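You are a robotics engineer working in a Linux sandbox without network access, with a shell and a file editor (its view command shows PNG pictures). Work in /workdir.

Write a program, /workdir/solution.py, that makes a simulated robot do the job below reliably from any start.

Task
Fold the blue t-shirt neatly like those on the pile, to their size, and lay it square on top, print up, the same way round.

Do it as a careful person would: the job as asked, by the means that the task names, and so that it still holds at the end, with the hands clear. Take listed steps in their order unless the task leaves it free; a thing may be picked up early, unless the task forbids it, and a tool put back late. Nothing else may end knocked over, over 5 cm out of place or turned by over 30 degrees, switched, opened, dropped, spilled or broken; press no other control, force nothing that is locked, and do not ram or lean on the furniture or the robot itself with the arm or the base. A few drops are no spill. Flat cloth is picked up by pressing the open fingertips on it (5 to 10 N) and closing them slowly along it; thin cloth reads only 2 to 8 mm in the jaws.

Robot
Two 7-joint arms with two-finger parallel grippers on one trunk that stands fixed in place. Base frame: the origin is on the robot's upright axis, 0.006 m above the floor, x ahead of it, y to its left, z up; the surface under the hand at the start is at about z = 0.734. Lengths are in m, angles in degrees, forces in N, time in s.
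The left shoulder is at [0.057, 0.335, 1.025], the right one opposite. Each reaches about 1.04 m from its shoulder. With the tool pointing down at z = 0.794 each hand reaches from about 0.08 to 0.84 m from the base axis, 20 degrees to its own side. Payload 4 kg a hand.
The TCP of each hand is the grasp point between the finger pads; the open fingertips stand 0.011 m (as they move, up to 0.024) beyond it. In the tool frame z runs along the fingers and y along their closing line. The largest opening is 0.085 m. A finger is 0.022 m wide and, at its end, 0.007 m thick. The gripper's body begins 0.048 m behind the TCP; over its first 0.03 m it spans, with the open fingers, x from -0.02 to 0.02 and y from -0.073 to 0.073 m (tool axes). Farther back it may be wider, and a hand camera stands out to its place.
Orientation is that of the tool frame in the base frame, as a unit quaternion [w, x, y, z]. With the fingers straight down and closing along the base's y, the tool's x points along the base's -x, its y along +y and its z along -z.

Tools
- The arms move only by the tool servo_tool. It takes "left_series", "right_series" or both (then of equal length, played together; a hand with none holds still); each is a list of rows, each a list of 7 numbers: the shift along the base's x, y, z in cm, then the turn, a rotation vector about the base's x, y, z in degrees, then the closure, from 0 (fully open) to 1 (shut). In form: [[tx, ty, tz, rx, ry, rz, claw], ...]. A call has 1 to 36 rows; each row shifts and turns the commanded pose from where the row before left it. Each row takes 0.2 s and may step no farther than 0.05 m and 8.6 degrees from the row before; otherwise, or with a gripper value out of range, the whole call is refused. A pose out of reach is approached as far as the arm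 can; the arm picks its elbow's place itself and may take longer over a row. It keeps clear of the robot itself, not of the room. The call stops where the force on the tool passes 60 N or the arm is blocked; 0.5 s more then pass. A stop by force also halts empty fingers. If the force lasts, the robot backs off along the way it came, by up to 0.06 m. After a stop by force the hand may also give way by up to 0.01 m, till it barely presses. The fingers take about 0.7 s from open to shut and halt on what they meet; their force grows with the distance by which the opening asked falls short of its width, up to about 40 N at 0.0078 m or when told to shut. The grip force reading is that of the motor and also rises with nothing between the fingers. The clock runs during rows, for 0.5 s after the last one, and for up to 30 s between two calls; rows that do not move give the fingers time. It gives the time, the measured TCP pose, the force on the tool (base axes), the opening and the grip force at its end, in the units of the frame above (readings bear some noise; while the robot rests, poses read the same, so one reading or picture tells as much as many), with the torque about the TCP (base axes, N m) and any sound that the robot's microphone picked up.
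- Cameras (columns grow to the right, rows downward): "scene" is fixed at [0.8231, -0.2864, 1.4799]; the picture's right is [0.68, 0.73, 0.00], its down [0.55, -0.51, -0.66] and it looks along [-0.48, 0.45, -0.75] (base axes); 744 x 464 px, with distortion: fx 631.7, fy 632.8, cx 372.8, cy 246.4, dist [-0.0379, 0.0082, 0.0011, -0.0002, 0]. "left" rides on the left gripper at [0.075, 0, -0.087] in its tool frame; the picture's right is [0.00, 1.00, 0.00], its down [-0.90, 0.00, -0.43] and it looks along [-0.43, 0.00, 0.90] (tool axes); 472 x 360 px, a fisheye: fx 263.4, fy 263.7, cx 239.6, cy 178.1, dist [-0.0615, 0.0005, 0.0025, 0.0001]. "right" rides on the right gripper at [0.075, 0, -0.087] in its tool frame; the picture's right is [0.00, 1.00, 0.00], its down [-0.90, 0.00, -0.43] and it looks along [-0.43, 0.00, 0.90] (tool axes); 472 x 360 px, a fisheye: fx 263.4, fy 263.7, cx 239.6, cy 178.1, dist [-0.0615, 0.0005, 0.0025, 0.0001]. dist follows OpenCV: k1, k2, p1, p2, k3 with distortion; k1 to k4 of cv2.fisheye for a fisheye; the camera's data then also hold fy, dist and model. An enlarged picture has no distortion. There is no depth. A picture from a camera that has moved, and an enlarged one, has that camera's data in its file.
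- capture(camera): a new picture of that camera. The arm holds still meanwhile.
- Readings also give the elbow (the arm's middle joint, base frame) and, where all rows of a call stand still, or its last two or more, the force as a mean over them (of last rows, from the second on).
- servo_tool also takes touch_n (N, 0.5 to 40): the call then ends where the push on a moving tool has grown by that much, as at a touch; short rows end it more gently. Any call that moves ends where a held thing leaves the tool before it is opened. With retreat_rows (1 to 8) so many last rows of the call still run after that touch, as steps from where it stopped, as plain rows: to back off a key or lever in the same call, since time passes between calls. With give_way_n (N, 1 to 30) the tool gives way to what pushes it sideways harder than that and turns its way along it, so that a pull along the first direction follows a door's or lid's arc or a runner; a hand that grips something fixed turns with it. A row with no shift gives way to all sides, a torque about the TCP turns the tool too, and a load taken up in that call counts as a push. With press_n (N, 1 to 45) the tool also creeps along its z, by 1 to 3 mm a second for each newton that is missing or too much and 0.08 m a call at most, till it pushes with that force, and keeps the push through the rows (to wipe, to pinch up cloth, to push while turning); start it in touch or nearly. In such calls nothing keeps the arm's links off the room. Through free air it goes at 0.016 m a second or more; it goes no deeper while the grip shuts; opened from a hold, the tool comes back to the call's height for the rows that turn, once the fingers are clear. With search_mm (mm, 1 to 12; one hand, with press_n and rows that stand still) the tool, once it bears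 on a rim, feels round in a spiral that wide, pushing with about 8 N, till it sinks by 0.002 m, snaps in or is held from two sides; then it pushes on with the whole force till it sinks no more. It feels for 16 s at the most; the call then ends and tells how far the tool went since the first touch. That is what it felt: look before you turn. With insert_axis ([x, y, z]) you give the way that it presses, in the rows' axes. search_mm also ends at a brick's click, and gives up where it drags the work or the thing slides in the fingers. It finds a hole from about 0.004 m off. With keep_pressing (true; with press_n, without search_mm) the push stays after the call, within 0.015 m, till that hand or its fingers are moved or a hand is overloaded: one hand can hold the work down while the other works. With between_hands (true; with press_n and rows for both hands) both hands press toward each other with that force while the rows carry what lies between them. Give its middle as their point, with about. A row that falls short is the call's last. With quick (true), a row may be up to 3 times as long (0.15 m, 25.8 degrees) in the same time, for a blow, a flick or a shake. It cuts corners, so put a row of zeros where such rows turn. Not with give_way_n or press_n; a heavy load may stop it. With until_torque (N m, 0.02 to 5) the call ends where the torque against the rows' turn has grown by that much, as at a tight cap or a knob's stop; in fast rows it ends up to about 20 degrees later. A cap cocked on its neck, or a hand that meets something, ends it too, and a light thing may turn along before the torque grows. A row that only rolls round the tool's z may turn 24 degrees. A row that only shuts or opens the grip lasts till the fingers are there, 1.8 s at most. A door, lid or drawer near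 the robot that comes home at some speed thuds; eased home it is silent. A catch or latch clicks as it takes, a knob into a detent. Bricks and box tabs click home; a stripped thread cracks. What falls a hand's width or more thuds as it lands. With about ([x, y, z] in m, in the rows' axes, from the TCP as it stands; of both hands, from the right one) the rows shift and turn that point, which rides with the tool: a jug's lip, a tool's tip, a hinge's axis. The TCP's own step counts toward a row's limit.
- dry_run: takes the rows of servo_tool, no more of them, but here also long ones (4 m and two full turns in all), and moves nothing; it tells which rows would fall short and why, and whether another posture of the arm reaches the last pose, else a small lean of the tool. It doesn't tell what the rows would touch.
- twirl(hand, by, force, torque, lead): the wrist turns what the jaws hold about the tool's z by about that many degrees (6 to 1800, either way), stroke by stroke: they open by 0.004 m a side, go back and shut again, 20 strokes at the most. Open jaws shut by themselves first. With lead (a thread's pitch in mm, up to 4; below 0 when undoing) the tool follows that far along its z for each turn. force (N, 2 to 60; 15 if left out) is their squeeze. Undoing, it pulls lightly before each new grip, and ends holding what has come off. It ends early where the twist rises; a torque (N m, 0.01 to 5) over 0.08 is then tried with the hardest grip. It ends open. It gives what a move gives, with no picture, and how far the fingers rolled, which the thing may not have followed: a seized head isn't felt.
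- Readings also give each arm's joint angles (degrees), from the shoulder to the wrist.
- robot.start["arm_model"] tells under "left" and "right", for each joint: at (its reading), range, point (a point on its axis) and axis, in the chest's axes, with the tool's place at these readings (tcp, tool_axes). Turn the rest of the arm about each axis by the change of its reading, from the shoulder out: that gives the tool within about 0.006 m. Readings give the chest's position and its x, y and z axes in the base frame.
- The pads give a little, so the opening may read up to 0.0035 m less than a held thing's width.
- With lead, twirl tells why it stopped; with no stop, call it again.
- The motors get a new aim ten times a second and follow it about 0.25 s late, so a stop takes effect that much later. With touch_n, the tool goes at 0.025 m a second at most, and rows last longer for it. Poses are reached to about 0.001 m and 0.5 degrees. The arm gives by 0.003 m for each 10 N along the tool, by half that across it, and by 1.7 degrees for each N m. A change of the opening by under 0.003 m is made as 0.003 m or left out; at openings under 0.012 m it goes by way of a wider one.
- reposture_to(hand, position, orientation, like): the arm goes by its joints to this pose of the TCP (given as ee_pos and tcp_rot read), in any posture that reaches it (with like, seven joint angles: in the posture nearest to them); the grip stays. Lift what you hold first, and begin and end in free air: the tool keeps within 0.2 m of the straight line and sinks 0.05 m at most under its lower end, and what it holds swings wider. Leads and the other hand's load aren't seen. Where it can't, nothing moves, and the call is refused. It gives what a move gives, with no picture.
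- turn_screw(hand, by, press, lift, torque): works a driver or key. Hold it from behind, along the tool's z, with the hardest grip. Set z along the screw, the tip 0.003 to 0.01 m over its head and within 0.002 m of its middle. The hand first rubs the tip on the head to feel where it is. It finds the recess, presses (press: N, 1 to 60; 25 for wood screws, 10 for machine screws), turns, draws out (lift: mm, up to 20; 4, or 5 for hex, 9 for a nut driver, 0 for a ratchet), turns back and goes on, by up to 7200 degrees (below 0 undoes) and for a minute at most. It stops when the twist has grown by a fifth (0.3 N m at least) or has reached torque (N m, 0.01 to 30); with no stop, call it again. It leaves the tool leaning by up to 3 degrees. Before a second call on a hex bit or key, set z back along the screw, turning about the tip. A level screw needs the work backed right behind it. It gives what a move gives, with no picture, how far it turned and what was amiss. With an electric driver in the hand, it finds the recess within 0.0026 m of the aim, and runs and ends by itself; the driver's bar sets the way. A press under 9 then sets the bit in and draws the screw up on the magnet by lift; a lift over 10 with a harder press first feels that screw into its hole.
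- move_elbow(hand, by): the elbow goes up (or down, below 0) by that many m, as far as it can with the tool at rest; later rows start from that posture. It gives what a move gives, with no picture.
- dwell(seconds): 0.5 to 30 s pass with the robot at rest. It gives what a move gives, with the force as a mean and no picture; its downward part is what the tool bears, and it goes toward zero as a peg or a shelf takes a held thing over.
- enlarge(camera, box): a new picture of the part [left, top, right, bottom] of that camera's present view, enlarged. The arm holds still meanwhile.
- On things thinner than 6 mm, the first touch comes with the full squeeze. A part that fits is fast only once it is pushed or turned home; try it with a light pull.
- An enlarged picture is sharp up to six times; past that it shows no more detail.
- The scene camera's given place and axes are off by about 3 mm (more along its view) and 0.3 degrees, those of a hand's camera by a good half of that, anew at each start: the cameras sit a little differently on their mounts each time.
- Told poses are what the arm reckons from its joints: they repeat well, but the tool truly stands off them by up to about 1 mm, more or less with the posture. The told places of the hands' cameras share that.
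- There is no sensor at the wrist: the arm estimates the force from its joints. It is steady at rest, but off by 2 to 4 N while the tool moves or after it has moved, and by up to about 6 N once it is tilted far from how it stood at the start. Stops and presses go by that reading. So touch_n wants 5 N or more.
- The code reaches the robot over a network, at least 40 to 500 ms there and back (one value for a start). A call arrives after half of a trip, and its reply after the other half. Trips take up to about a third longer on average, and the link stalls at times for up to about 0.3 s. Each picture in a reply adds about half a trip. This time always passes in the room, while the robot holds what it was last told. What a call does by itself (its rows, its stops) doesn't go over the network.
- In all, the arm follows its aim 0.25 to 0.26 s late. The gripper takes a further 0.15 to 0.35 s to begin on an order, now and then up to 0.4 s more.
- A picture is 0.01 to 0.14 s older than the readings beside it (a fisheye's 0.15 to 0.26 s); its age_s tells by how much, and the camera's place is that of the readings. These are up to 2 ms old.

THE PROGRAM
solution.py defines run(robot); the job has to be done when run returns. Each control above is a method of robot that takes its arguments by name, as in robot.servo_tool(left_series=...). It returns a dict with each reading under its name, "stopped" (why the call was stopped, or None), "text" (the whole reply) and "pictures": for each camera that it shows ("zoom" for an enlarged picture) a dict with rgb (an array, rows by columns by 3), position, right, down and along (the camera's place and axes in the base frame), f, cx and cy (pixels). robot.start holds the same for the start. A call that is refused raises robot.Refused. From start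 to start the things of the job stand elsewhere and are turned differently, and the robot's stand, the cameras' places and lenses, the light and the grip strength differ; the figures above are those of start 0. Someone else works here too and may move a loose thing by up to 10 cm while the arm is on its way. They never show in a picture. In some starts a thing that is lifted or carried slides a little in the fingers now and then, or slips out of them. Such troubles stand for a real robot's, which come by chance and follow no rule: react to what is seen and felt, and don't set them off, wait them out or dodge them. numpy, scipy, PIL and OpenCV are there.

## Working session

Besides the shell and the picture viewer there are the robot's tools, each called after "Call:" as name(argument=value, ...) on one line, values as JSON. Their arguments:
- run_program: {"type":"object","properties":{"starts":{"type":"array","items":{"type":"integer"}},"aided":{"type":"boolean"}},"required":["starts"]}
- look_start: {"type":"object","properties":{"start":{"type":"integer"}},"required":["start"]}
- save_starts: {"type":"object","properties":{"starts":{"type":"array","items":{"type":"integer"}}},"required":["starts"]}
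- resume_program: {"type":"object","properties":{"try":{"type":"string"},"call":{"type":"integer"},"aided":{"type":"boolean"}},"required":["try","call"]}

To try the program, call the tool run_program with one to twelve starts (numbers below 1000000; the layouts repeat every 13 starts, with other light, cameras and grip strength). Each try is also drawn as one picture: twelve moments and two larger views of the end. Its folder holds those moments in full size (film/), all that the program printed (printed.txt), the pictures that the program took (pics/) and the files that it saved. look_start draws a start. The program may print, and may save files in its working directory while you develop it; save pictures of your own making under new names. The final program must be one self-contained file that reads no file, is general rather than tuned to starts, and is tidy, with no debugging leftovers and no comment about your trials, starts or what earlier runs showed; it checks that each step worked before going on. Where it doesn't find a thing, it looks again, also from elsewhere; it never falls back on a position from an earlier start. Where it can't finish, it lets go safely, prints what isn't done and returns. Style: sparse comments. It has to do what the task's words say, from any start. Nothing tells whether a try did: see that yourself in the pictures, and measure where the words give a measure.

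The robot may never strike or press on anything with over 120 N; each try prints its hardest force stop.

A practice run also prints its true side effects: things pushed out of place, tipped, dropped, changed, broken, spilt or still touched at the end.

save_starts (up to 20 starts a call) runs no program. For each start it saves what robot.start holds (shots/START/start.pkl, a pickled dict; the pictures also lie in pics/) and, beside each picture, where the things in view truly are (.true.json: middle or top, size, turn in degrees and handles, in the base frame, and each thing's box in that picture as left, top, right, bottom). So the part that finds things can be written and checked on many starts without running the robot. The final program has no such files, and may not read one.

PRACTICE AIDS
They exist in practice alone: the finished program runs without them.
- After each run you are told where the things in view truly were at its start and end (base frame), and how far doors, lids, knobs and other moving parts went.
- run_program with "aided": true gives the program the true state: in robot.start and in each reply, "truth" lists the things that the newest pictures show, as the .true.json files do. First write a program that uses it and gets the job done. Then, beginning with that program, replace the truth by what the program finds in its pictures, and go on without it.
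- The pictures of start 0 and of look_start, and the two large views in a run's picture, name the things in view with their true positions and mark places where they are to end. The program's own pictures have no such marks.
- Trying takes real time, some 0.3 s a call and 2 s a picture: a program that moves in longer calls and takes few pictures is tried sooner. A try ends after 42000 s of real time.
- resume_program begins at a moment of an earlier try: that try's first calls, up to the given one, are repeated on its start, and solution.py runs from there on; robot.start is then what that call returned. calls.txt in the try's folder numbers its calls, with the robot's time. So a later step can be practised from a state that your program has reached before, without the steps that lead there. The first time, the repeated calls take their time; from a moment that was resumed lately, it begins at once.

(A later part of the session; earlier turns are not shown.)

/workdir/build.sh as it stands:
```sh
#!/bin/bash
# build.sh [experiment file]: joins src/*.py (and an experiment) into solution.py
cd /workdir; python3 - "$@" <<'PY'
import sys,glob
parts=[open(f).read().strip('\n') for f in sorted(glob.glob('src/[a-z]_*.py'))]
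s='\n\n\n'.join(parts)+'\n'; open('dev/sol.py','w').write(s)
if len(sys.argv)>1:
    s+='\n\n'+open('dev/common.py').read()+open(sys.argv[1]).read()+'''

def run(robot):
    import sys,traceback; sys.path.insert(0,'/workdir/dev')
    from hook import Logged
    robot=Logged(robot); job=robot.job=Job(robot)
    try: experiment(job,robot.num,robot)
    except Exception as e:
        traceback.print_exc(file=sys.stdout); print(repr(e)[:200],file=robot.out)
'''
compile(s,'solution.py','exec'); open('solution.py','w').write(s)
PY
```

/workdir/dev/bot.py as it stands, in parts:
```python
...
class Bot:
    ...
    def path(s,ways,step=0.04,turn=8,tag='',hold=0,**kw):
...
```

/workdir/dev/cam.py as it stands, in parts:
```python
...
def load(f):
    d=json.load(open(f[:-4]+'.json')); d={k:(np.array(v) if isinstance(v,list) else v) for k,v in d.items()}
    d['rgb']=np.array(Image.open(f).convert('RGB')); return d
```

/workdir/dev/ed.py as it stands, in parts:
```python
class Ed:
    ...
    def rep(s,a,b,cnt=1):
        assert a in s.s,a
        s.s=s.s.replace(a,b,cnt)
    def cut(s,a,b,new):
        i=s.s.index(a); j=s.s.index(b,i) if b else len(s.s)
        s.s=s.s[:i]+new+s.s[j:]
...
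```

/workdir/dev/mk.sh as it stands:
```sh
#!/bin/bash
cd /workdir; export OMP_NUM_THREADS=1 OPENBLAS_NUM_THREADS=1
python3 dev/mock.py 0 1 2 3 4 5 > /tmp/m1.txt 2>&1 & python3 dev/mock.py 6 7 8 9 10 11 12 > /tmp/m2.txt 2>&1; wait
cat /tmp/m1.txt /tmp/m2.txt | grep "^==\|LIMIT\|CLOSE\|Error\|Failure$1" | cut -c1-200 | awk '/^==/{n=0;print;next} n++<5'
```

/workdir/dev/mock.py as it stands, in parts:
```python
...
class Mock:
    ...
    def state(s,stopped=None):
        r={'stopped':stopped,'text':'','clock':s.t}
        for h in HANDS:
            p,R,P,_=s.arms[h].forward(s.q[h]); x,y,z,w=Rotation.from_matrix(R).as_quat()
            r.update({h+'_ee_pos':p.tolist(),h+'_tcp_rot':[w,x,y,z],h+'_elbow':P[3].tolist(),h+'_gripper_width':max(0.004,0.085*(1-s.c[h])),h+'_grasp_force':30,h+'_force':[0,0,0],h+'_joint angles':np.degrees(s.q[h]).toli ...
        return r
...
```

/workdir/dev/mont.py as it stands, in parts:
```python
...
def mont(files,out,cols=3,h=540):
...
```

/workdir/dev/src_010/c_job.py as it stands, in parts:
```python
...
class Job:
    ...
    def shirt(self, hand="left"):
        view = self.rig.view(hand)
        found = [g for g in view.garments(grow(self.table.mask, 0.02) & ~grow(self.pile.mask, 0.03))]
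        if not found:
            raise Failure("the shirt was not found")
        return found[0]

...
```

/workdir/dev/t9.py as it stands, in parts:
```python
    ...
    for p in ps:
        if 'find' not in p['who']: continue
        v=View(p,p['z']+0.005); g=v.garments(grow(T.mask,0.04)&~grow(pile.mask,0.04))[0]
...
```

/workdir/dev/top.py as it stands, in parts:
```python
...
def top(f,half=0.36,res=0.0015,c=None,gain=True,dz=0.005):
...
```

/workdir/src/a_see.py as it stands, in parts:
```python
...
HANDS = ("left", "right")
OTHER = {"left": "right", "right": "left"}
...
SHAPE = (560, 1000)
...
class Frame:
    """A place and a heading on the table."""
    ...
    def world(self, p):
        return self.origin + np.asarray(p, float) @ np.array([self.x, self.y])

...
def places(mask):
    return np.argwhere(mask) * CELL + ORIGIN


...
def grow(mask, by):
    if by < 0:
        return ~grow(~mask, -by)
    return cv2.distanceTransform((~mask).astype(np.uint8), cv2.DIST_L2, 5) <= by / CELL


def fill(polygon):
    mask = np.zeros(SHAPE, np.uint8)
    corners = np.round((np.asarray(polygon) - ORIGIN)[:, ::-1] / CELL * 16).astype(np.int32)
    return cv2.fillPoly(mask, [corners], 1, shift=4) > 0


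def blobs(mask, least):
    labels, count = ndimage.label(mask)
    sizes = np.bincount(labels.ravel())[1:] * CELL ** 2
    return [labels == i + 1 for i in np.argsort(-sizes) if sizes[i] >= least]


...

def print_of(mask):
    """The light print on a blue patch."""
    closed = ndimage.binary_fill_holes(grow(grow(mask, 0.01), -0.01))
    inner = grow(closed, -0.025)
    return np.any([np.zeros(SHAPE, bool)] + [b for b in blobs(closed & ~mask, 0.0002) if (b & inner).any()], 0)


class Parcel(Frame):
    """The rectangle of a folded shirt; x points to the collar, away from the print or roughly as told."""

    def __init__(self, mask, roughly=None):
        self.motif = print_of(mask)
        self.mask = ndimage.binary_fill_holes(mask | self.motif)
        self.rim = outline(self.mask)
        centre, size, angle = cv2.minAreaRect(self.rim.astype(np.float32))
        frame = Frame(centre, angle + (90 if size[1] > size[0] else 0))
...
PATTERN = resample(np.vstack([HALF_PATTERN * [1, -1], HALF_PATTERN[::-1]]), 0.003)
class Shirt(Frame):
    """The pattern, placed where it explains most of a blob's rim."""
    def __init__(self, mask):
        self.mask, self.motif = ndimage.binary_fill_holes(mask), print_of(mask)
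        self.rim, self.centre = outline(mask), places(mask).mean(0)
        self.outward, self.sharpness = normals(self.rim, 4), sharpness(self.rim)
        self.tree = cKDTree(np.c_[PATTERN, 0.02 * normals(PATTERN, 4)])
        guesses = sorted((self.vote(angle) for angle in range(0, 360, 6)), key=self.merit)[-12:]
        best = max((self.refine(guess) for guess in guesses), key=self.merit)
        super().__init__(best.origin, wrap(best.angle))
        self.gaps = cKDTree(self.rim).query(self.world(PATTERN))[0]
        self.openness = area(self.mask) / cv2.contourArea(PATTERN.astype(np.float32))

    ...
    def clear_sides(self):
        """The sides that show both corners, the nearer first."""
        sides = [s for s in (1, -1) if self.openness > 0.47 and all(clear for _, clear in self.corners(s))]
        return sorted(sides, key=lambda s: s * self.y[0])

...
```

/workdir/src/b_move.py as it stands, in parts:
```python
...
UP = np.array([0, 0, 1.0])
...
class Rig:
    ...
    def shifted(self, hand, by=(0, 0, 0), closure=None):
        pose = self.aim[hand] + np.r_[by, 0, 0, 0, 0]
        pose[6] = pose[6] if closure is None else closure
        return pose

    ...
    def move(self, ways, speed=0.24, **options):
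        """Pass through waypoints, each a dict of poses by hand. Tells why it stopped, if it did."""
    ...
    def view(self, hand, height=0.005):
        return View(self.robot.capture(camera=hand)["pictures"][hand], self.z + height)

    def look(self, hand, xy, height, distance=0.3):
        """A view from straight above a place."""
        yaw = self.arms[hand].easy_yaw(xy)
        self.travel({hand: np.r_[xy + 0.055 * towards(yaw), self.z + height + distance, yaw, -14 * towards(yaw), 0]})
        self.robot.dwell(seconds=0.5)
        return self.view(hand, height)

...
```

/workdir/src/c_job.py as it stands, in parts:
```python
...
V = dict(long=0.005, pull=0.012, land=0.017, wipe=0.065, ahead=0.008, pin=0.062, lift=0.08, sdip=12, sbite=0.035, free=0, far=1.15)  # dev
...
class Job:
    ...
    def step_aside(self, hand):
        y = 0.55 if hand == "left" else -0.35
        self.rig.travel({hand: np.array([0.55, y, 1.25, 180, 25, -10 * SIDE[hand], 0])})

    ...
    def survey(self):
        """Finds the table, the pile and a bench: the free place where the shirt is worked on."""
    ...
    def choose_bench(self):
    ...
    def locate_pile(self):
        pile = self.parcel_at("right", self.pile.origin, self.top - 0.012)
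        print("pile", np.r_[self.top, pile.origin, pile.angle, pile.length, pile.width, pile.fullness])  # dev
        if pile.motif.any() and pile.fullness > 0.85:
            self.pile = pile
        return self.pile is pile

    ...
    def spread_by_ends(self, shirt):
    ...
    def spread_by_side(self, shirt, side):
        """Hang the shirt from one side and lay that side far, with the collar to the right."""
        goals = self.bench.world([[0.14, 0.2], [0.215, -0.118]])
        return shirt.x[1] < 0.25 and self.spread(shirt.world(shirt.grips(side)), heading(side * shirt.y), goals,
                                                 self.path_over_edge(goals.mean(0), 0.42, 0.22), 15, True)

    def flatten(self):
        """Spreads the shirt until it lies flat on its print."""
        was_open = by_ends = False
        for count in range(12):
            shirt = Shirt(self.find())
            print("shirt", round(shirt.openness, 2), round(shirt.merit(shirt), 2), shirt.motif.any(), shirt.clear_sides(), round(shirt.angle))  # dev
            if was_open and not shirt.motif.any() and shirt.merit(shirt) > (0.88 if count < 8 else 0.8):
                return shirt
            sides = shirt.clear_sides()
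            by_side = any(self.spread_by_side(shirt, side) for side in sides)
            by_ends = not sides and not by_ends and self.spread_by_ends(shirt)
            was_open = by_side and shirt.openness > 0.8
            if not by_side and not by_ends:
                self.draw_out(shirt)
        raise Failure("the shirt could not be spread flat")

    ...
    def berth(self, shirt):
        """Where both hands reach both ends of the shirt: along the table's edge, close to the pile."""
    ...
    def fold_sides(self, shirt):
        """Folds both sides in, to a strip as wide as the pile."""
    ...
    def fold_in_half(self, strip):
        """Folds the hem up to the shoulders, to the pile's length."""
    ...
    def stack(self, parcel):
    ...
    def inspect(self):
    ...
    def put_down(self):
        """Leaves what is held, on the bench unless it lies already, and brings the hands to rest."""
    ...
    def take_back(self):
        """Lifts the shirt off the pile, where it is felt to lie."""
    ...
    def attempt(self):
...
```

```bash
cd /workdir && cat > /tmp/ed2.py <<'EOF'
from ed import Ed
with Ed('a_see.py') as e:
    e.cut('def print_of(mask):','class Parcel','''def print_of(mask):
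    """The light print on a folded shirt; it may run up to the edge."""
    hull = fill(cv2.convexHull(places(mask).astype(np.float32))[:, 0])
    inner, light = grow(hull, -0.04), grow(hull, -0.002) & ~mask
    return np.any([np.zeros(SHAPE, bool)] + [b for b in blobs(light, 0.0002) if (b & inner).any()], 0)


''')
    e.rep('''        self.mask, self.motif = ndimage.binary_fill_holes(mask), print_of(mask)
        self.rim, self.centre''','''        self.mask = ndimage.binary_fill_holes(mask)
        self.print_up = bool(blobs(self.mask & ~mask, 0.0002))
        self.rim, self.centre''')
with Ed('c_job.py') as e:
    e.rep('shirt.motif.any()','shirt.print_up',2)
EOF
PYTHONPATH=dev python3 /tmp/ed2.py; ./build.sh; sed -i "s/if 'find' not in p\['who'\]: continue/if 'fold_in_half' not in p['who']: continue/" dev/t9.py
export OMP_NUM_THREADS=1; (python3 dev/t9.py 016 > /tmp/a.txt 2>&1 & python3 dev/t9.py 017 > /tmp/b.txt 2>&1; wait); cat /tmp/a.txt /tmp/b.txt | cut -c1-4,66-; python3 dev/t8.py 016 | cut -d'|' -f2; C=3 python3 dev/end.py 016 400 287 291 292 295 298 286
```

```text
286  [ 0.011  0.917 -2.    -0.01   0.004]
287  [ 0.018  0.958 -5.    -0.004  0.006]
289  [  0.017   0.    -20.     -0.05   -0.05 ]
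290  [  0.039   0.    -20.     -0.05   -0.05 ]
291  [ 0.017  0.879 -6.    -0.002 -0.002]
292  [ 0.026  0.958 -3.     0.002  0.012]
293  [  0.019   0.    -20.     -0.05   -0.05 ]
294  [ 0.021  0.279  4.    -0.044  0.018]
295  [ 0.014  0.939 -4.    -0.01   0.002]
296  [ 0.031  0.869 -8.     0.014 -0.03 ]
297  [ 0.027  0.956  6.     0.034 -0.006]
298  [ 0.014  0.953 -4.     0.006  0.   ]
299  [ 0.114  0.902 -6.    -0.01   0.016]
302  [ 0.018  0.916 -2.    -0.03   0.   ]
303  [ 0.025  0.932 -6.    -0.018  0.012]
306  [ 0.018  0.92  -3.    -0.014  0.01 ]
307 
308  [ 0.02   0.906 -1.    -0.042 -0.004]
309 
310  [ 0.015  0.925 -3.    -0.036  0.002]
311  [ 0.029  0.966 -8.    -0.004  0.016]
317  [ 0.015  0.953 -4.    -0.014  0.004]
322 
335 
 N [ 0.086 -0.007] corners [[-94, -75], [97, -86], [120, 74], [-90, 99]] h 0.040
 N [0.087 0.001] corners [[-109, -70], [87, -85], [109, 87], [-85, 106]] h 0.038
 N [ 0.02  -0.078] corners [[-79, -98], [97, -82], [106, 92], [-92, 84]] h 0.069
 N [ 0.022 -0.08 ] corners [[-45, -128], [89, -74], [82, 72], [-122, 37]] h 0.066
 N [ 0.075 -0.017] corners [[-100, -84], [96, -86], [117, 77], [-87, 106]] h 0.041
 N [0.096 0.003] corners [[-103, -75], [84, -87], [114, 85], [-85, 112]] h 0.034
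 N [ 0.028 -0.082] corners [[-74, -102], [90, -82], [117, 75], [-98, 63]] h 0.068
 N [ 0.027 -0.081] corners [[-78, -101], [108, -83], [106, 87], [-101, 78]] h 0.057
 N [ 0.087 -0.002] corners [[-86, -83], [109, -86], [115, 80], [-95, 100]] h 0.038
 N [ 0.099 -0.036] corners [[-95, -91], [90, -119], [123, 77], [-73, 90]] h 0.044
 N [0.122 0.015] corners [[-75, -92], [121, -81], [113, 85], [-77, 94]] h 0.040
 N [ 0.103 -0.001] corners [[-93, -86], [96, -85], [114, 78], [-88, 101]] h 0.038
```

View /workdir/v/m.png

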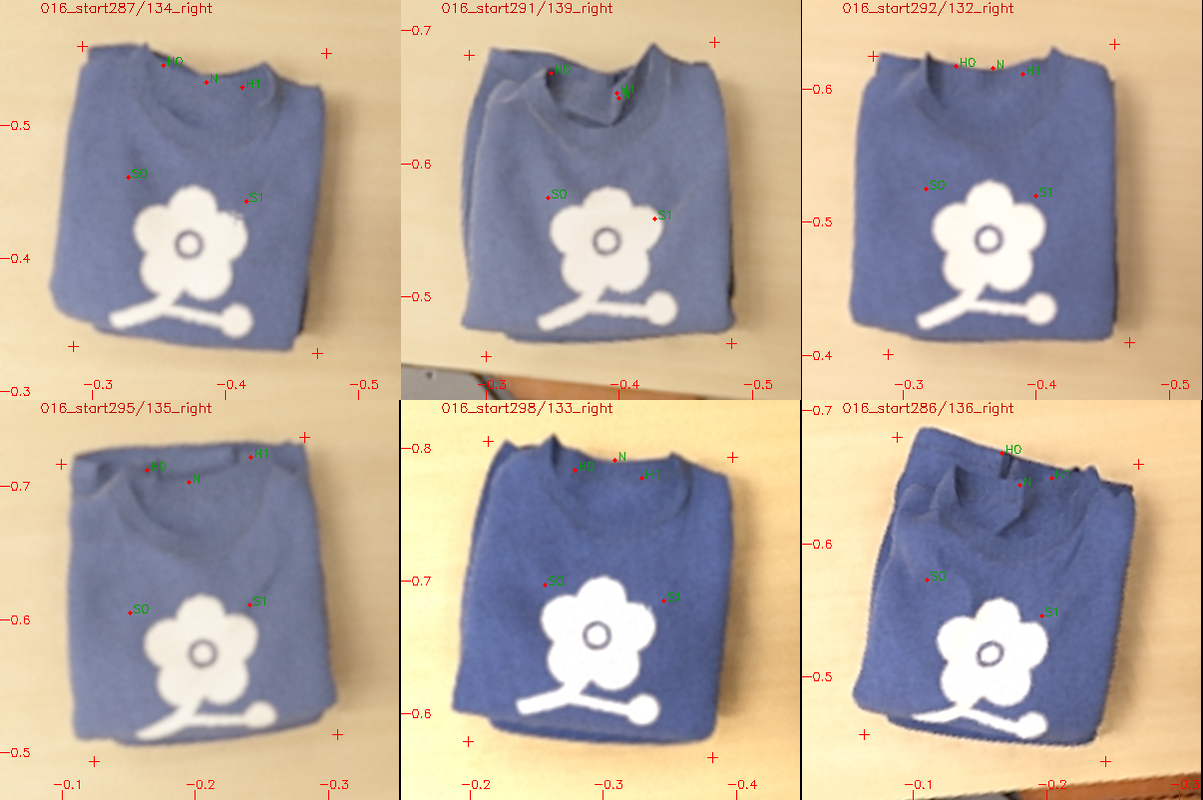

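```bash
cd /workdir && cat > dev/e6.py <<'EOF'
def fake_run(job):
    import solution; solution.require=lambda c,m: None
    job.survey(); job.locate_pile(); job.choose_bench(); B=job.bench
    job.spread_by_ends(Shirt(fill(B.world([[-0.13,0.21],[0,0.15],[0,-0.1],[-0.03,-0.24],[-0.13,-0.1]]))))
    F=Frame(B.world([0.0,0.21]),B.angle-90); shirt=Shirt(fill(F.world(PATTERN)))
    print('side',job.spread_by_side(shirt,shirt.clear_sides()[0])); F=job.berth(shirt) or F
    job.find=lambda height=0:fill(F.world(np.clip(PATTERN,[-1,-0.092],[1,0.092 if height else 1])))
    def parcel_at(hand,xy,height,roughly=None):
        job.step_aside(OTHER[hand]); job.rig.look(hand,xy,height)
        if roughly is None: return job.pile
        return Parcel(fill(Frame(xy,roughly).world(np.array([[1,1],[-1,1],[-1,-1],[1,-1]])*[0.114,0.092])),roughly)
    job.parcel_at=parcel_at
    job.stack(job.fold_in_half(job.fold_sides(shirt))); job.inspect(); job.put_down(); job.top-=0.02; job.take_back()
def experiment(job,n,robot):
    if 'fake' in vars(robot): return fake_run(job)
    k=n%13
    V.update(pin=[0.062,0.056][n%2],lift=[0.08,0.15,0.05][n//13%3]); print(V)
    try: job.attempt()
    except Failure as e: print('FAILED',e); print('FAILED',e,file=robot.out)
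    job.rig.view('scene')
    if k in (0,1,4,7,11,12) or (k==10 and n<355):
        job.put_down()
        if job.over_pile: job.take_back()
        job.locate_pile(); job.choose_bench(); job.flatten()
EOF
./build.sh dev/e6.py; time dev/mk.sh; grep -h "^==\|^trail\|^stack\|^pull\|^spread\|^work\|^side" /tmp/m1.txt /tmp/m2.txt | cut -c1-60 | tr '\n' ';' | sed 's/==/\n==/g' | sed "s/\['left', 'right'\]//g; s/\[ True  True\]//g" | cut -c1-300
```

```text
IndexError: too many indices for array: array is 1-dimensional, but 2 were indexed
IndexError: too many indices for array: array is 1-dimensional, but 2 were indexed
spread 24  ;spread 83  ;side True;work 4;work 10;work 71;stack 15 0.06324058114421008;spread 22  ;spread 87  ;side True;work 2;work 2;work 5;stack 28 0.062;
real	0m7.565s
user	0m13.790s
sys	0m0.342s
```

```bash
cd /workdir && tail -25 /tmp/m1.txt
```

```text
stack 15 0.06324058114421008
pinch 0 l off 2.0 lean 0 w 4.0 g 30
pinch 0.004 l off 2.0 lean 0 w 4.0 g 30
pinch 0.009 l off 2.0 lean 0 w 4.0 g 30
pinch 0 r off 2.0 lean -0 w 4.0 g 30
pinch 0.004 r off 2.0 lean -0 w 4.0 g 30
pinch 0.009 r off 2.0 lean -0 w 4.0 g 30
laid [  0.007   0.    -20.     -0.05   -0.05 ]
Traceback (most recent call last):
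  File "/workdir/dev/mock.py", line 62, in <module>
    try: experiment(j,i,m)
         ~~~~~~~~~~^^^^^^^
  File "/workdir/solution.py", line 1121, in experiment
    if 'fake' in vars(robot): return fake_run(job)
                                     ~~~~~~~~^^^^^
  File "/workdir/solution.py", line 1119, in fake_run
    job.stack(job.fold_in_half(job.fold_sides(shirt))); job.inspect(); job.put_down(); job.top-=0.02; job.take_back()
                                                                       ~~~~~~~~~~~~^^
  File "/workdir/solution.py", line 1062, in put_down
    rig.move([{h: rig.shifted(h, rise * UP) for h in HANDS if rig.aim[h][2] < rig.z + 0.4}])
    ~~~~~~~~^^^^^^^^^^^^^^^^^^^^^^^^^^^^^^^^^^^^^^^^^^^^^^^^^^^^^^^^^^^^^^^^^^^^^^^^^^^^^^^^
  File "/workdir/solution.py", line 528, in move
    need = max(dist(change[:, :3], 0).max() / (0.2 * speed), dist(change[:, 3:6], 0).max() / turn)
                    ~~~~~~^^^^^^^
IndexError: too many indices for array: array is 1-dimensional, but 2 were indexed
```

```bash
cd /workdir && cat > /tmp/ed3.py <<'EOF'
from ed import Ed
with Ed('c_job.py') as e:
    e.rep('rig.move([{h: rig.shifted(h, rise * UP) for h in HANDS if rig.aim[h][2] < rig.z + 0.4}])','rig.move([{h: rig.shifted(h, rise * (rig.aim[h][2] < rig.z + 0.4) * UP) for h in HANDS}])')
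EOF
PYTHONPATH=dev python3 /tmp/ed3.py; sed -i 's/max(0.004,0.085/max(0.005,0.085/' dev/mock.py
cat > dev/mk2.sh <<'EOF'
#!/bin/bash
/workdir/dev/mk.sh; grep -h "^==\|^trail\|^stack\|^pull\|^spread\|^work" /tmp/m1.txt /tmp/m2.txt | awk '/^==/{print " L" $2; next} /^trail/{printf "%s %s; ",$1,$3; next} {printf "%s %s; ",$1,$2}'
EOF
chmod +x dev/mk2.sh; ./build.sh dev/e6.py; time dev/mk2.sh; grep -A1 -h ^pull /tmp/m2.txt
```

```text
== 0 [0.63 0.23] 256 wall -0.37 fake_run/survey/locate_pile/parcel_at/step_aside/travel0 -0.53 0.018 8
== 1 [0.52 0.  ] 255 wall -0.4 fake_run/take_back/trail/follow2 -0.59 0.019 7
== 2 [0.59 0.01] 257 wall -0.37 fake_run/survey/locate_pile/parcel_at/step_aside/travel0 -0.54 0.019 9
== 3 [0.62 0.11] 254 wall -0.37 fake_run/survey/locate_pile/parcel_at/step_aside/travel0 -0.59 0.02 7
== 4 [0.58 0.13] 255 wall -0.43 fake_run/take_back/trail/follow2 -0.54 0.016 7
== 5 [0.58 0.  ] 259 wall -0.39 fake_run/take_back/trail/follow1 -0.62 0.019 8
== 6 [0.61 0.01] 257 wall -0.41 fake_run/fold_in_half/fold/release0 -0.67 0.019 7
== 7 [0.72 0.13] 257 wall -0.43 fake_run/take_back/trail/follow3 -0.59 0.017 7
== 8 [0.66 0.05] 257 wall -0.37 fake_run/survey/locate_pile/parcel_at/step_aside/travel0 -0.64 0.019 8
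== 9 [0.6  0.17] 255 wall -0.37 fake_run/survey/locate_pile/parcel_at/step_aside/travel0 -0.5 0.017 8
== 10 [0.63 0.  ] 281 wall -0.52 fake_run/stack/pull_onto_pile/release5 -0.89 0.019 8
== 11 [ 0.61 -0.  ] 258 wall -0.38 fake_run/take_back/trail/follow2 -0.68 0.02 7
== 12 [0.62 0.08] 258 wall -0.38 fake_run/fold_in_half/fold/release2 -0.63 0.018 8
spread 24; spread 83; work 4; work 10; work 71; stack 15; trail 36;  L0
spread 47; spread 170; work 2; work 2; work 9; stack 23; trail 16;  L1
spread 22; spread 91; work 1; work 2; work 8; stack 25; trail 17;  L2
spread 17; spread 62; work 2; work 3; work 28; stack 19; trail 26;  L3
spread 17; spread 75; work 2; work 3; work 41; stack 22; trail 24;  L4
spread 24; spread 100; work 1; work 3; work 6; stack 28; trail 22;  L5
spread 22; spread 87; work 2; work 2; work 5; stack 28; trail 17;  L6
spread 26; spread 63; work 5; work 12; work 69; stack 26; trail 35;  L7
spread 22; spread 68; work 2; work 4; work 8; stack 42; trail 22;  L8
spread 28; spread 103; work 3; work 8; work 26; stack 19; trail 25;  L9
spread 23; spread 86; work 2; work 2; work 5; stack 2297; stack 47; pull 2; trail 16;  L10
spread 21; spread 82; work 1; work 3; work 10; stack 66; trail 17;  L11
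spread 25; spread 87; work 2; work 4; work 4; stack 38; trail 20;  L12
pull 2 
 right 207(-4,8) 207(-5,11) 207(-3,6) 207(-1,2) 207(0,-0) 207(2,-3) 207(2,-4) 207(6,-10) 207(10,-14)
real	0m54.206s
user	1m36.729s
sys	0m1.004s
```

Call:
run_program(starts=[338,339,341,342,344,345,346,347,348,349,350,361], aided=true)

```text
start 338: the program ran to its end; ended at 490 s after 199 calls; force stops 0; side effects: none; picture: runs/018_start338/film.png
truly, at the start (base frame, m): blue t-shirt middle [0.675, 0.111, 0.769], its own corners (two of the hem, then the upper outer ends) [[0.691, 0.1, 0.745], [0.672, 0.165, 0.745], [0.66, 0.205, 0.749], [0.721, 0.024, 0.744]], the middle of its top edge [0.703, 0.223, 0.745], 24% lying open; folded blue t-shirt middle [0.559, -0.164, 0.775], turned -96.0 degrees; folded blue t-shirt middle [0.569, -0.164, 0.754], turned -99.0 degrees
truly, at the end (base frame, m): blue t-shirt middle [0.623, 0.229, 0.747], its own corners (two of the hem, then the upper outer ends) [[0.468, 0.453, 0.749], [0.756, 0.454, 0.753], [0.861, 0.13, 0.753], [0.38, 0.12, 0.748]], the middle of its top edge [0.627, 0.033, 0.745], 98% lying open

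start 339: the program ran to its end; ended at 543 s after 220 calls; force stops 0; side effects: none; picture: runs/018_start339/film.png
truly, at the start (base frame, m): blue t-shirt middle [0.441, -0.018, 0.775], its own corners (two of the hem, then the upper outer ends) [[0.459, -0.025, 0.75], [0.426, 0.033, 0.751], [0.405, 0.069, 0.755], [0.506, -0.093, 0.75]], the middle of its top edge [0.443, 0.097, 0.751], 24% lying open; folded blue t-shirt middle [0.444, -0.384, 0.78], turned -92.0 degrees; folded blue t-shirt middle [0.455, -0.381, 0.759], turned -95.0 degrees
truly, at the end (base frame, m): blue t-shirt middle [0.513, 0.01, 0.752], its own corners (two of the hem, then the upper outer ends) [[0.39, 0.253, 0.754], [0.678, 0.214, 0.762], [0.732, -0.13, 0.758], [0.254, -0.062, 0.754]], the middle of its top edge [0.485, -0.185, 0.751], 98% lying open
FAILED left hand out of reach, approached as far as the arm can

start 341: the program ran to its end; ended at 389 s after 142 calls; force stops 0; side effects: none; picture: runs/018_start341/film.png
truly, at the start (base frame, m): blue t-shirt middle [0.636, 0.013, 0.764], its own corners (two of the hem, then the upper outer ends) [[0.654, 0.005, 0.739], [0.624, 0.065, 0.739], [0.604, 0.102, 0.743], [0.697, -0.065, 0.739]], the middle of its top edge [0.644, 0.128, 0.739], 24% lying open; folded blue t-shirt middle [0.563, -0.295, 0.769], turned -69.0 degrees; folded blue t-shirt middle [0.57, -0.291, 0.748], turned -71.0 degrees
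truly, at the end (base frame, m): blue t-shirt middle [0.555, -0.294, 0.791], its own corners (two of the hem, then the upper outer ends) [[0.633, -0.222, 0.789], [0.644, -0.303, 0.786], [0.569, -0.251, 0.785], [0.59, -0.338, 0.795]], the middle of its top edge [0.658, -0.246, 0.783], 29% lying open

start 342: the program ran to its end; ended at 599 s after 217 calls; force stops 0; side effects: none; picture: runs/018_start342/film.png
truly, at the start (base frame, m): blue t-shirt middle [0.605, 0.076, 0.757], its own corners (two of the hem, then the upper outer ends) [[0.622, 0.07, 0.733], [0.587, 0.126, 0.733], [0.565, 0.162, 0.737], [0.672, 0.004, 0.733]], the middle of its top edge [0.602, 0.191, 0.733], 24% lying open; folded blue t-shirt middle [0.579, -0.268, 0.763], turned -117.0 degrees; folded blue t-shirt middle [0.588, -0.265, 0.742], turned -119.0 degrees
truly, at the end (base frame, m): blue t-shirt middle [0.573, 0.131, 0.735], its own corners (two of the hem, then the upper outer ends) [[0.475, 0.383, 0.75], [0.741, 0.329, 0.737], [0.786, -0.02, 0.741], [0.313, 0.073, 0.734]], the middle of its top edge [0.536, -0.061, 0.734], 99% lying open

start 344: the program ran to its end; ended at 354 s after 142 calls; force stops 0; side effects: none; picture: runs/018_start344/film.png
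truly, at the start (base frame, m): blue t-shirt middle [0.589, -0.128, 0.775], its own corners (two of the hem, then the upper outer ends) [[0.602, -0.142, 0.751], [0.598, -0.075, 0.751], [0.595, -0.033, 0.755], [0.614, -0.223, 0.75]], the middle of its top edge [0.641, -0.025, 0.751], 24% lying open; folded blue t-shirt middle [0.52, -0.376, 0.781], turned -87.0 degrees; folded blue t-shirt middle [0.532, -0.367, 0.76], turned -90.0 degrees
truly, at the end (base frame, m): blue t-shirt middle [0.523, -0.361, 0.803], its own corners (two of the hem, then the upper outer ends) [[0.619, -0.326, 0.803], [0.603, -0.413, 0.802], [0.554, -0.331, 0.805], [0.535, -0.401, 0.801]], the middle of its top edge [0.634, -0.359, 0.789], 28% lying open
FAILED the shirt is not square on the pile

start 345: the program ran to its end; ended at 886 s after 313 calls; force stops 0; side effects: none; picture: runs/018_start345/film.png
truly, at the start (base frame, m): blue t-shirt middle [0.629, 0.029, 0.761], its own corners (two of the hem, then the upper outer ends) [[0.642, 0.015, 0.736], [0.638, 0.082, 0.736], [0.634, 0.124, 0.74], [0.656, -0.066, 0.736]], the middle of its top edge [0.68, 0.132, 0.737], 24% lying open; folded blue t-shirt middle [0.611, -0.261, 0.766], turned -114.0 degrees; folded blue t-shirt middle [0.621, -0.258, 0.745], turned -117.0 degrees
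truly, at the end (base frame, m): blue t-shirt middle [0.714, 0.137, 0.738], its own corners (two of the hem, then the upper outer ends) [[0.604, 0.383, 0.748], [0.869, 0.342, 0.741], [0.937, -0.004, 0.744], [0.455, 0.069, 0.736]], the middle of its top edge [0.687, -0.054, 0.737], 98% lying open
Failure('the shirt could not be spread flat')

start 346: the program ran to its end; ended at 354 s after 143 calls; force stops 0; side effects: none; picture: runs/018_start346/film.png
truly, at the start (base frame, m): blue t-shirt middle [0.67, 0.009, 0.768], its own corners (two of the hem, then the upper outer ends) [[0.686, -0.001, 0.744], [0.664, 0.063, 0.744], [0.65, 0.102, 0.748], [0.72, -0.076, 0.743]], the middle of its top edge [0.693, 0.122, 0.744], 24% lying open; folded blue t-shirt middle [0.663, -0.336, 0.774], turned -80.0 degrees; folded blue t-shirt middle [0.674, -0.324, 0.752], turned -82.0 degrees
truly, at the end (base frame, m): blue t-shirt middle [0.66, -0.325, 0.796], its own corners (two of the hem, then the upper outer ends) [[0.747, -0.282, 0.793], [0.761, -0.344, 0.792], [0.687, -0.277, 0.794], [0.663, -0.366, 0.795]], the middle of its top edge [0.765, -0.304, 0.793], 27% lying open
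FAILED the shirt is not square on the pile

start 347: the program ran to its end; ended at 357 s after 145 calls; force stops 0; side effects: none; picture: runs/018_start347/film.png
truly, at the start (base frame, m): blue t-shirt middle [0.622, 0.173, 0.767], its own corners (two of the hem, then the upper outer ends) [[0.641, 0.175, 0.742], [0.583, 0.21, 0.742], [0.547, 0.231, 0.746], [0.715, 0.14, 0.742]], the middle of its top edge [0.567, 0.273, 0.742], 24% lying open; folded blue t-shirt middle [0.616, -0.202, 0.772], turned -84.0 degrees; folded blue t-shirt middle [0.625, -0.198, 0.751], turned -86.0 degrees
truly, at the end (base frame, m): blue t-shirt middle [0.597, -0.212, 0.806], its own corners (two of the hem, then the upper outer ends) [[0.58, -0.184, 0.784], [0.687, -0.24, 0.793], [0.604, -0.225, 0.79], [0.63, -0.23, 0.811]], the middle of its top edge [0.713, -0.195, 0.784], 23% lying open

start 348: the program ran to its end; ended at 607 s after 248 calls; force stops 0; side effects: none; picture: runs/018_start348/film.png
truly, at the start (base frame, m): blue t-shirt middle [0.626, -0.237, 0.768], its own corners (two of the hem, then the upper outer ends) [[0.644, -0.235, 0.744], [0.59, -0.197, 0.744], [0.555, -0.173, 0.748], [0.716, -0.276, 0.743]], the middle of its top edge [0.578, -0.132, 0.744], 24% lying open; folded blue t-shirt middle [0.641, -0.68, 0.774], turned -62.0 degrees; folded blue t-shirt middle [0.648, -0.674, 0.753], turned -65.0 degrees
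truly, at the end (base frame, m): blue t-shirt middle [0.632, 0.002, 0.746], its own corners (two of the hem, then the upper outer ends) [[0.485, 0.235, 0.749], [0.775, 0.223, 0.753], [0.869, -0.118, 0.753], [0.382, -0.095, 0.744]], the middle of its top edge [0.624, -0.192, 0.744], 99% lying open
FAILED left hand out of reach, approached as far as the arm can

start 349: the program ran to its end; ended at 504 s after 201 calls; force stops 0; side effects: none; picture: runs/018_start349/film.png
truly, at the start (base frame, m): blue t-shirt middle [0.622, -0.132, 0.774], its own corners (two of the hem, then the upper outer ends) [[0.639, -0.139, 0.749], [0.605, -0.081, 0.749], [0.583, -0.045, 0.753], [0.688, -0.205, 0.749]], the middle of its top edge [0.621, -0.017, 0.749], 24% lying open; folded blue t-shirt middle [0.56, -0.452, 0.779], turned -71.0 degrees; folded blue t-shirt middle [0.568, -0.447, 0.758], turned -73.0 degrees
truly, at the end (base frame, m): blue t-shirt middle [0.628, 0.009, 0.751], its own corners (two of the hem, then the upper outer ends) [[0.542, 0.266, 0.75], [0.814, 0.19, 0.768], [0.833, -0.149, 0.761], [0.361, -0.037, 0.751]], the middle of its top edge [0.582, -0.18, 0.75], 98% lying open

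start 350: the program ran to its end; ended at 788 s after 310 calls; force stops 0; side effects: none; picture: runs/018_start350/film.png
truly, at the start (base frame, m): blue t-shirt middle [0.623, -0.055, 0.758], its own corners (two of the hem, then the upper outer ends) [[0.64, -0.062, 0.733], [0.609, -0.003, 0.733], [0.589, 0.034, 0.737], [0.686, -0.131, 0.733]], the middle of its top edge [0.628, 0.06, 0.734], 24% lying open; folded blue t-shirt middle [0.688, -0.302, 0.763], turned -94.0 degrees; folded blue t-shirt middle [0.698, -0.304, 0.742], turned -97.0 degrees
truly, at the end (base frame, m): blue t-shirt middle [0.628, 0.132, 0.739], its own corners (two of the hem, then the upper outer ends) [[0.479, -0.021, 0.737], [0.735, -0.11, 0.735], [0.508, 0.116, 0.737], [0.507, 0.308, 0.735]], the middle of its top edge [0.681, 0.319, 0.734], 64% lying open
FAILED the shirt is not square on the pile
Failure('the shirt could not be spread flat')

start 361: the program ran to its end; ended at 425 s after 153 calls; force stops 0; side effects: none; picture: runs/018_start361/film.png
truly, at the start (base frame, m): blue t-shirt middle [0.626, -0.236, 0.767], its own corners (two of the hem, then the upper outer ends) [[0.644, -0.235, 0.743], [0.59, -0.197, 0.743], [0.555, -0.173, 0.747], [0.716, -0.276, 0.743]], the middle of its top edge [0.578, -0.132, 0.743], 24% lying open
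truly, at the end (base frame, m): blue t-shirt middle [0.625, -0.675, 0.792], its own corners (two of the hem, then the upper outer ends) [[0.684, -0.569, 0.794], [0.708, -0.651, 0.789], [0.624, -0.627, 0.795], [0.662, -0.703, 0.795]], the middle of its top edge [0.715, -0.634, 0.791], 27% lying open
FAILED the print does not show smoothly on top
```

```bash
cd /workdir; cp -r src dev/src_018; for d in runs/018_*; do echo $d; grep -h "^crease\|^strip\|^parcel\|^stack\|^laid\|^FAILED\|^felt\|^pull" $d/log.txt | cut -c1-130 | tr '\n' ';'; echo; grep -h "^shirt\|^trail\|^spread" $d/log.txt | sed "s/\['left', 'right'\]//; s/\[ True  True\]//" | tr '\n' ';' ; echo; grep -h "^#.*reach" $d/log.txt | cut -c1-420; done
```

```text
runs/018_start338
crease [-0.001  0.003  1.837 -0.093 -0.1    0.009];strip [-2.171  0.442  0.182  0.944];parcel [ 0.    -0.002] 0.5 [0.233 0.191 0.914];stack 14 0.06467402346056908;laid [ 0.007  0.947 -2.    -0.006 -0.01 ];felt 0.01200000000000001;
shirt 0.24 0.41 False [] 27;trail left 5;shirt 0.37 0.46 False [] -162;spread 25  ;shirt 0.59 0.49 False [-1] -51;spread 88  ;shirt 0.97 0.78 False [-1, 1] -86;spread 88  ;shirt 1.03 0.93 True [-1, 1] -89;spread 88  ;shirt 1.04 0.9 False [-1, 1] -87;trail right 36;shirt 0.37 0.25 False [] -73;spread 26  ;shirt 0.57 0.42 False [-1] -61;spread 88  ;shirt 1.01 0.92 True [-1, 1] -87;spread 88  ;shirt 1.02 0.94 False [-1, 1] -89;
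runs/018_start339
crease [ 0.001 -0.01   2.02  -0.078 -0.096  0.011];strip [-2.041  0.436  0.182  0.954];parcel [ 0.007 -0.001] -0.0 [0.239 0.189 0.919];stack 23 0.07639358381483993;FAILED left hand out of reach, approached as far as the arm can;felt 0.0122000000000001;
shirt 0.24 0.41 False [] 38;trail left 9;shirt 0.34 0.43 False [] -173;spread 52  ;shirt 0.56 0.37 False [-1] -58;spread 177  ;shirt 0.82 0.52 False [-1, 1] -97;spread 178  ;shirt 0.79 0.42 True [-1, 1] -94;spread 178  ;shirt 0.94 0.72 False [-1, 1] -94;spread 178  ;shirt 0.99 0.9 True [-1, 1] -96;spread 182  ;shirt 1.02 0.91 False [-1, 1] -101;trail right 18;shirt 0.35 0.44 True [] -174;spread 51  ;shirt 0.55 0.38 False [-1] -66;spread 177  ;shirt 0.99 0.95 True [-1, 1] -95;spread 183  ;shirt 1.01 0.94 False [-1, 1] -98;
#159 attempt/stack/turn_over/release t=389.6 real=5932 L[ 0.545 -0.309  0.947] F[-1  0 -2] w30.0 g0 q37,37 R[ 0.562 -0.461  0.968] F[ 2 -1  1] w30.4 g0 q39,-62 e-0.32  left hand out of reach, approached as far as the arm can: row 3 (row 3: the arm would meet the other arm; short by 0.017 m and 1.0 degrees)
#162 put_down t=391.7 real=5934 L[ 0.546 -0.309  0.954] F[-1  0 -3] w30.0 g0 q37,38 R[ 0.563 -0.46   0.992] F[ 2 -1 -2] w30.4 g0 q39,-63 e-0.32  left hand out of reach, approached as far as the arm can: row 1 (row 1: the arm would meet the other arm; short by 0.015 m and 0.0 degrees)
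runs/018_start341
crease [-0.004 -0.002  1.676 -0.083 -0.089  0.008];strip [-0.896  0.439  0.191  0.942];parcel [ 0.002 -0.005] -0.8 [0.238 0.2   0.906];stack 14 0.0743588039576222;laid [ 0.013  0.958 -2.     0.01   0.01 ];
shirt 0.24 0.41 False [] 37;trail left 6;shirt 0.36 0.46 False [] -172;spread 18  ;shirt 0.57 0.49 False [-1] -63;spread 62  ;shirt 0.93 0.66 False [-1, 1] -101;spread 61  ;shirt 1.01 0.95 True [-1, 1] -97;spread 61  ;shirt 1.03 0.93 False [-1, 1] -103;
runs/018_start342
crease [-0.003  0.007  0.441 -0.106 -0.095  0.013];strip [1.432 0.445 0.183 0.941];parcel [ 0.002 -0.   ] -0.9 [0.238 0.186 0.915];stack 21 0.07406549167568452;laid [ 0.017  0.968 -4.     0.008  0.006];felt 0.012600000000000056;
shirt 0.24 0.41 False [] 41;trail left 4;shirt 0.37 0.47 False [] -173;spread 16  ;shirt 0.61 0.52 False [-1] -64;spread 71  ;shirt 1.02 0.94 False [-1, 1] -99;spread 71  ;shirt 1.03 0.93 True [-1, 1] -102;spread 71  ;shirt 1.04 0.9 False [-1, 1] -104;trail right 23;shirt 0.38 0.33 True [] -1;spread 16  ;shirt 0.63 0.39 False [-1] -77;spread 71  ;shirt 0.99 0.9 False [-1, 1] -99;spread 71  ;shirt 1.01 0.93 True [-1, 1] -99;spread 71  ;shirt 1.01 0.91 False [-1, 1] -101;
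runs/018_start344
crease [-0.003 -0.002  2.034 -0.084 -0.09   0.007];strip [-0.966  0.44   0.189  0.945];parcel [0.001 0.001] 0.8 [0.237 0.192 0.912];stack 24 0.07271043475085373;laid [ 0.029  0.952 -7.     0.018  0.03 ];FAILED the shirt is not square on the pile;
shirt 0.24 0.41 False [] 14;trail left 8;shirt 0.39 0.49 False [] -176;spread 26  ;shirt 0.6 0.5 False [-1] -65;spread 94  ;shirt 1.0 0.94 False [-1, 1] -101;spread 95  ;shirt 1.02 0.93 True [-1, 1] -97;spread 95  ;shirt 1.03 0.93 False [-1, 1] -99;
runs/018_start345
crease [-0.006 -0.002  2.492 -0.088 -0.099  0.007];strip [-1.497  0.434  0.182  0.943];parcel [ 0.002 -0.002] 1.5 [0.233 0.185 0.916];stack 26 0.06400031803012421;laid [ 0.014  0.95   0.    -0.002  0.004];felt 0.012900000000000023;
shirt 0.24 0.41 False [] 14;trail left 9;shirt 0.37 0.37 False [] 99;spread 25  ;shirt 0.56 0.47 False [-1] -60;spread 62  ;shirt 0.96 0.84 False [-1, 1] -92;spread 62  ;shirt 1.02 0.95 True [-1, 1] -96;spread 62  ;shirt 1.01 0.95 False [-1, 1] -98;trail right 34;shirt 0.3 0.34 False [] -158;spread 26  ;shirt 0.45 0.38 True [] -100;trail left 11;shirt 0.31 0.4 False [] 178;trail left 8;shirt 0.22 0.33 False [] 20;trail left 10;shirt 0.25 0.38 False [] 138;trail left 9;shirt 0.39 0.28 False [] 51;spread 25  ;shirt 0.67 0.61 True [1] 142;trail left 10;shirt 0.36 0.4 False [] -174;spread 25  ;shirt 0.77 0.66 False [-1, 1] -5;spread 64  ;shirt 0.78 0.55 False [-1, 1] -91;spread 62  ;shirt 1.0 0.94 False [-1, 1] -99;spread 62  ;shirt 0.96 0.8 True [-1, 1] -97;spread 62  ;
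runs/018_start346
crease [-0.004  0.001  0.867 -0.088 -0.088  0.005];strip [-0.583  0.438  0.184  0.951];parcel [-0.001 -0.002] 0.6 [0.233 0.19  0.913];stack 43 0.06418779505376795;laid [ 0.021  0.942 -3.     0.008  0.014];FAILED the shirt is not square on the pile;
shirt 0.24 0.41 False [] 29;trail left 8;shirt 0.35 0.42 False [] -165;spread 23  ;shirt 0.58 0.45 False [-1] -59;spread 68  ;shirt 0.99 0.88 False [-1, 1] -95;spread 68  ;shirt 1.01 0.94 True [-1, 1] -93;spread 68  ;shirt 1.03 0.92 False [-1, 1] -98;
runs/018_start347
crease [-0.006 -0.012  4.135 -0.08  -0.097  0.009];strip [-3.158  0.434  0.18   0.946];parcel [0. 0.] 0.3 [0.234 0.186 0.904];stack 19 0.0666103434736279;laid [ 0.007  0.954 -3.     0.004  0.01 ];
shirt 0.23 0.4 False [] 69;trail left 5;shirt 0.3 0.46 False [] -162;spread 28  ;shirt 0.59 0.46 False [-1] -55;spread 101  ;shirt 0.99 0.89 False [-1, 1] -84;spread 101  ;shirt 0.99 0.89 True [-1, 1] -87;spread 101  ;shirt 1.01 0.89 False [-1, 1] -89;
runs/018_start348
crease [-0.005 -0.     2.786 -0.091 -0.098  0.007];strip [-0.79   0.438  0.191  0.937];parcel [ 0.02  -0.006] 6.9 [0.231 0.2   0.902];stack 2070 0.062;stack 52 0.062;FAILED left hand out of reach, approached as far as the arm can;
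shirt 0.24 0.38 False [] 66;trail left 11;shirt 0.37 0.44 False [] -172;spread 23  ;shirt 0.6 0.52 False [-1] -58;spread 84  ;shirt 1.01 0.94 False [-1, 1] -89;spread 85  ;shirt 0.96 0.79 True [-1, 1] -93;spread 85  ;shirt 1.02 0.91 False [-1, 1] -93;shirt 0.31 0.4 False [] -56;trail left 28;shirt 0.36 0.35 False [] 2;spread 23  ;shirt 0.53 0.53 True [1] 136;trail left 7;shirt 0.45 0.28 True [] -160;spread 24  ;shirt 0.74 0.62 False [-1, 1] -1;spread 84  ;shirt 0.76 0.58 False [-1, 1] -88;spread 85  ;shirt 1.02 0.93 False [-1, 1] -92;spread 85  ;shirt 1.01 0.92 True [-1, 1] -90;spread 85  ;shirt 1.01 0.94 False [-1, 1] -92;
#144 attempt/stack/turn_over/release t=340.5 real=5431 L[ 0.621 -0.297  0.87 ] F[0 1 0] w29.9 g0 q-61,-2 R[ 0.707 -0.441  0.876] F[ 0 -2 -2] w27.6 g0 q43,-44 e-0.30  left hand out of reach, approached as far as the arm can: row 2 (row 2: the arm would meet the other arm; short by 0.006 m and 0.0 degrees)
#147 put_down t=343.6 real=5434 L[ 0.621 -0.297  0.877] F[ 1  2 -2] w29.9 g0 q-61,-1 R[ 0.707 -0.44   0.921] F[ 0 -2 -2] w30.7 g0 q43,-46 e-0.31  left hand out of reach, approached as far as the arm can: row 1 (row 1: the arm would meet the other arm; short by 0.039 m and 0.0 degrees)
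runs/018_start349
crease [ 0.     0.006  0.564 -0.093 -0.09   0.003];strip [0.891 0.443 0.192 0.933];parcel [ 0.001 -0.005] -0.0 [0.236 0.196 0.914];stack 63 0.06962654455817766;laid [0.011 0.959 0.    0.006 0.002];felt 0.012700000000000045;
shirt 0.25 0.41 False [] 41;trail left 8;shirt 0.39 0.48 False [] -169;spread 23  ;shirt 0.63 0.55 False [-1] -65;spread 86  ;shirt 1.02 0.92 False [-1, 1] -103;spread 86  ;shirt 1.02 0.94 True [-1, 1] -100;spread 86  ;shirt 1.02 0.92 False [-1, 1] -102;trail right 17;shirt 0.37 0.46 True [] -5;spread 23  ;shirt 0.61 0.49 False [-1] -70;spread 86  ;shirt 0.95 0.8 True [-1, 1] -98;spread 86  ;shirt 1.01 0.93 False [-1, 1] -104;
runs/018_start350
crease [-0.004  0.006  0.99  -0.096 -0.095  0.006];strip [-0.045  0.443  0.187  0.945];parcel [ 0.002 -0.002] -2.3 [0.239 0.189 0.915];stack 36 0.07643313100540675;laid [ 0.029  0.95  -5.     0.028  0.024];FAILED the shirt is not square on the pile;felt 0.013499999999999956;
shirt 0.24 0.41 False [] 37;trail left 6;shirt 0.36 0.49 False [] -164;spread 23  ;shirt 0.58 0.39 False [-1] -54;spread 80  ;shirt 0.96 0.75 False [-1, 1] -87;spread 80  ;shirt 1.03 0.92 True [-1, 1] -89;spread 80  ;shirt 1.04 0.91 False [-1, 1] -90;trail right 20;shirt 0.31 0.29 False [] 21;spread 22  [ True False];trail left 5;shirt 0.29 0.34 False [] 173;trail left 5;shirt 0.29 0.47 False [] -19;trail left 5;shirt 0.31 0.47 False [] -20;trail left 5;shirt 0.28 0.48 False [] -18;trail left 5;shirt 0.31 0.4 False [] 10;spread 22  ;shirt 0.2 0.34 False [] -30;trail left 5;shirt 0.24 0.33 False [] 19;trail left 5;shirt 0.24 0.41 False [] -87;trail left 5;shirt 0.42 0.35 False [] -161;spread 23  ;shirt 0.53 0.38 True [] -115;trail left 5;shirt 0.45 0.26 False [] 122;spread 23  ;
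runs/018_start361
crease [-0.002 -0.     1.774 -0.09  -0.094  0.004];strip [0.17  0.437 0.184 0.942];parcel [ 0.001 -0.002] -0.6 [0.233 0.187 0.916];stack 2403 0.06429262959168716;stack 58 0.06429262959168716;parcel [0.009 0.003] -3.3 [0.216 0.186 0.91 ];pull 2 ;laid [ 0.018  0.809 -3.     0.004  0.   ];FAILED the print does not show smoothly on top;
shirt 0.25 0.41 False [] 66;trail left 11;shirt 0.37 0.42 False [] -161;spread 24  ;shirt 0.62 0.62 False [-1] -57;spread 84  ;shirt 1.01 0.95 False [-1, 1] -93;spread 85  ;shirt 1.02 0.94 True [-1, 1] -93;spread 85  ;shirt 1.02 0.95 False [-1, 1] -93;
```

```bash
cd /workdir && cat > dev/fin.py <<'EOF'
# fin.py RUN size [starts]: per attempt the strip, the parcel and the end
import sys,glob,json,os,re; sys.path.insert(0,'/workdir/dev')
import numpy as np, cv2
from top import top; from mont import mont
from sol import Frame
run,h=sys.argv[1],int(sys.argv[2])
S=sys.argv[3:] or sorted((d.split('start')[1] for d in glob.glob(f'/workdir/runs/{run}_start*')),key=int)
ims=[]
for s in S:
    d=f'/workdir/runs/{run}_start{s}'; fs=sorted(glob.glob(d+'/caps/*.png')); who=[json.load(open(f[:-4]+'.json'))['who'] for f in fs]
    P=np.array(re.findall(r'^pile \[(.*)\]',open(d+'/log.txt').read(),re.M)[-1].split(),float)
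    for i,w in enumerate(who):
        if 'fold_in_half' not in w: continue
        row=[top(fs[i-1],0.235,0.47/h,dz=0.008),top(fs[i],0.15,0.3/h,dz=0.012)]
        for f,w2 in list(zip(fs,who))[i:i+4]:
            if 'inspect' in w2:
                im=top(f,0.15,0.3/h,dz=0.05,c=P[1:3])
                for q in Frame(P[1:3],P[3]).world(np.array([[1,1],[-1,1],[-1,-1],[1,-1]])*P[4:6]/2):
                    cv2.drawMarker(im,tuple(((P[1:3]+0.15-q)[::-1]/(0.3/h)).astype(int).tolist()),(255,0,0),0,10)
                row.append(im); break
        ims+=row+[np.zeros((h,h,3),np.uint8)]*(3-len(row))
mont(ims,'/workdir/v/m.png',int(os.environ.get('C',6)),h)
EOF
python3 dev/fin.py 018 270
```

```text
(no output)
```

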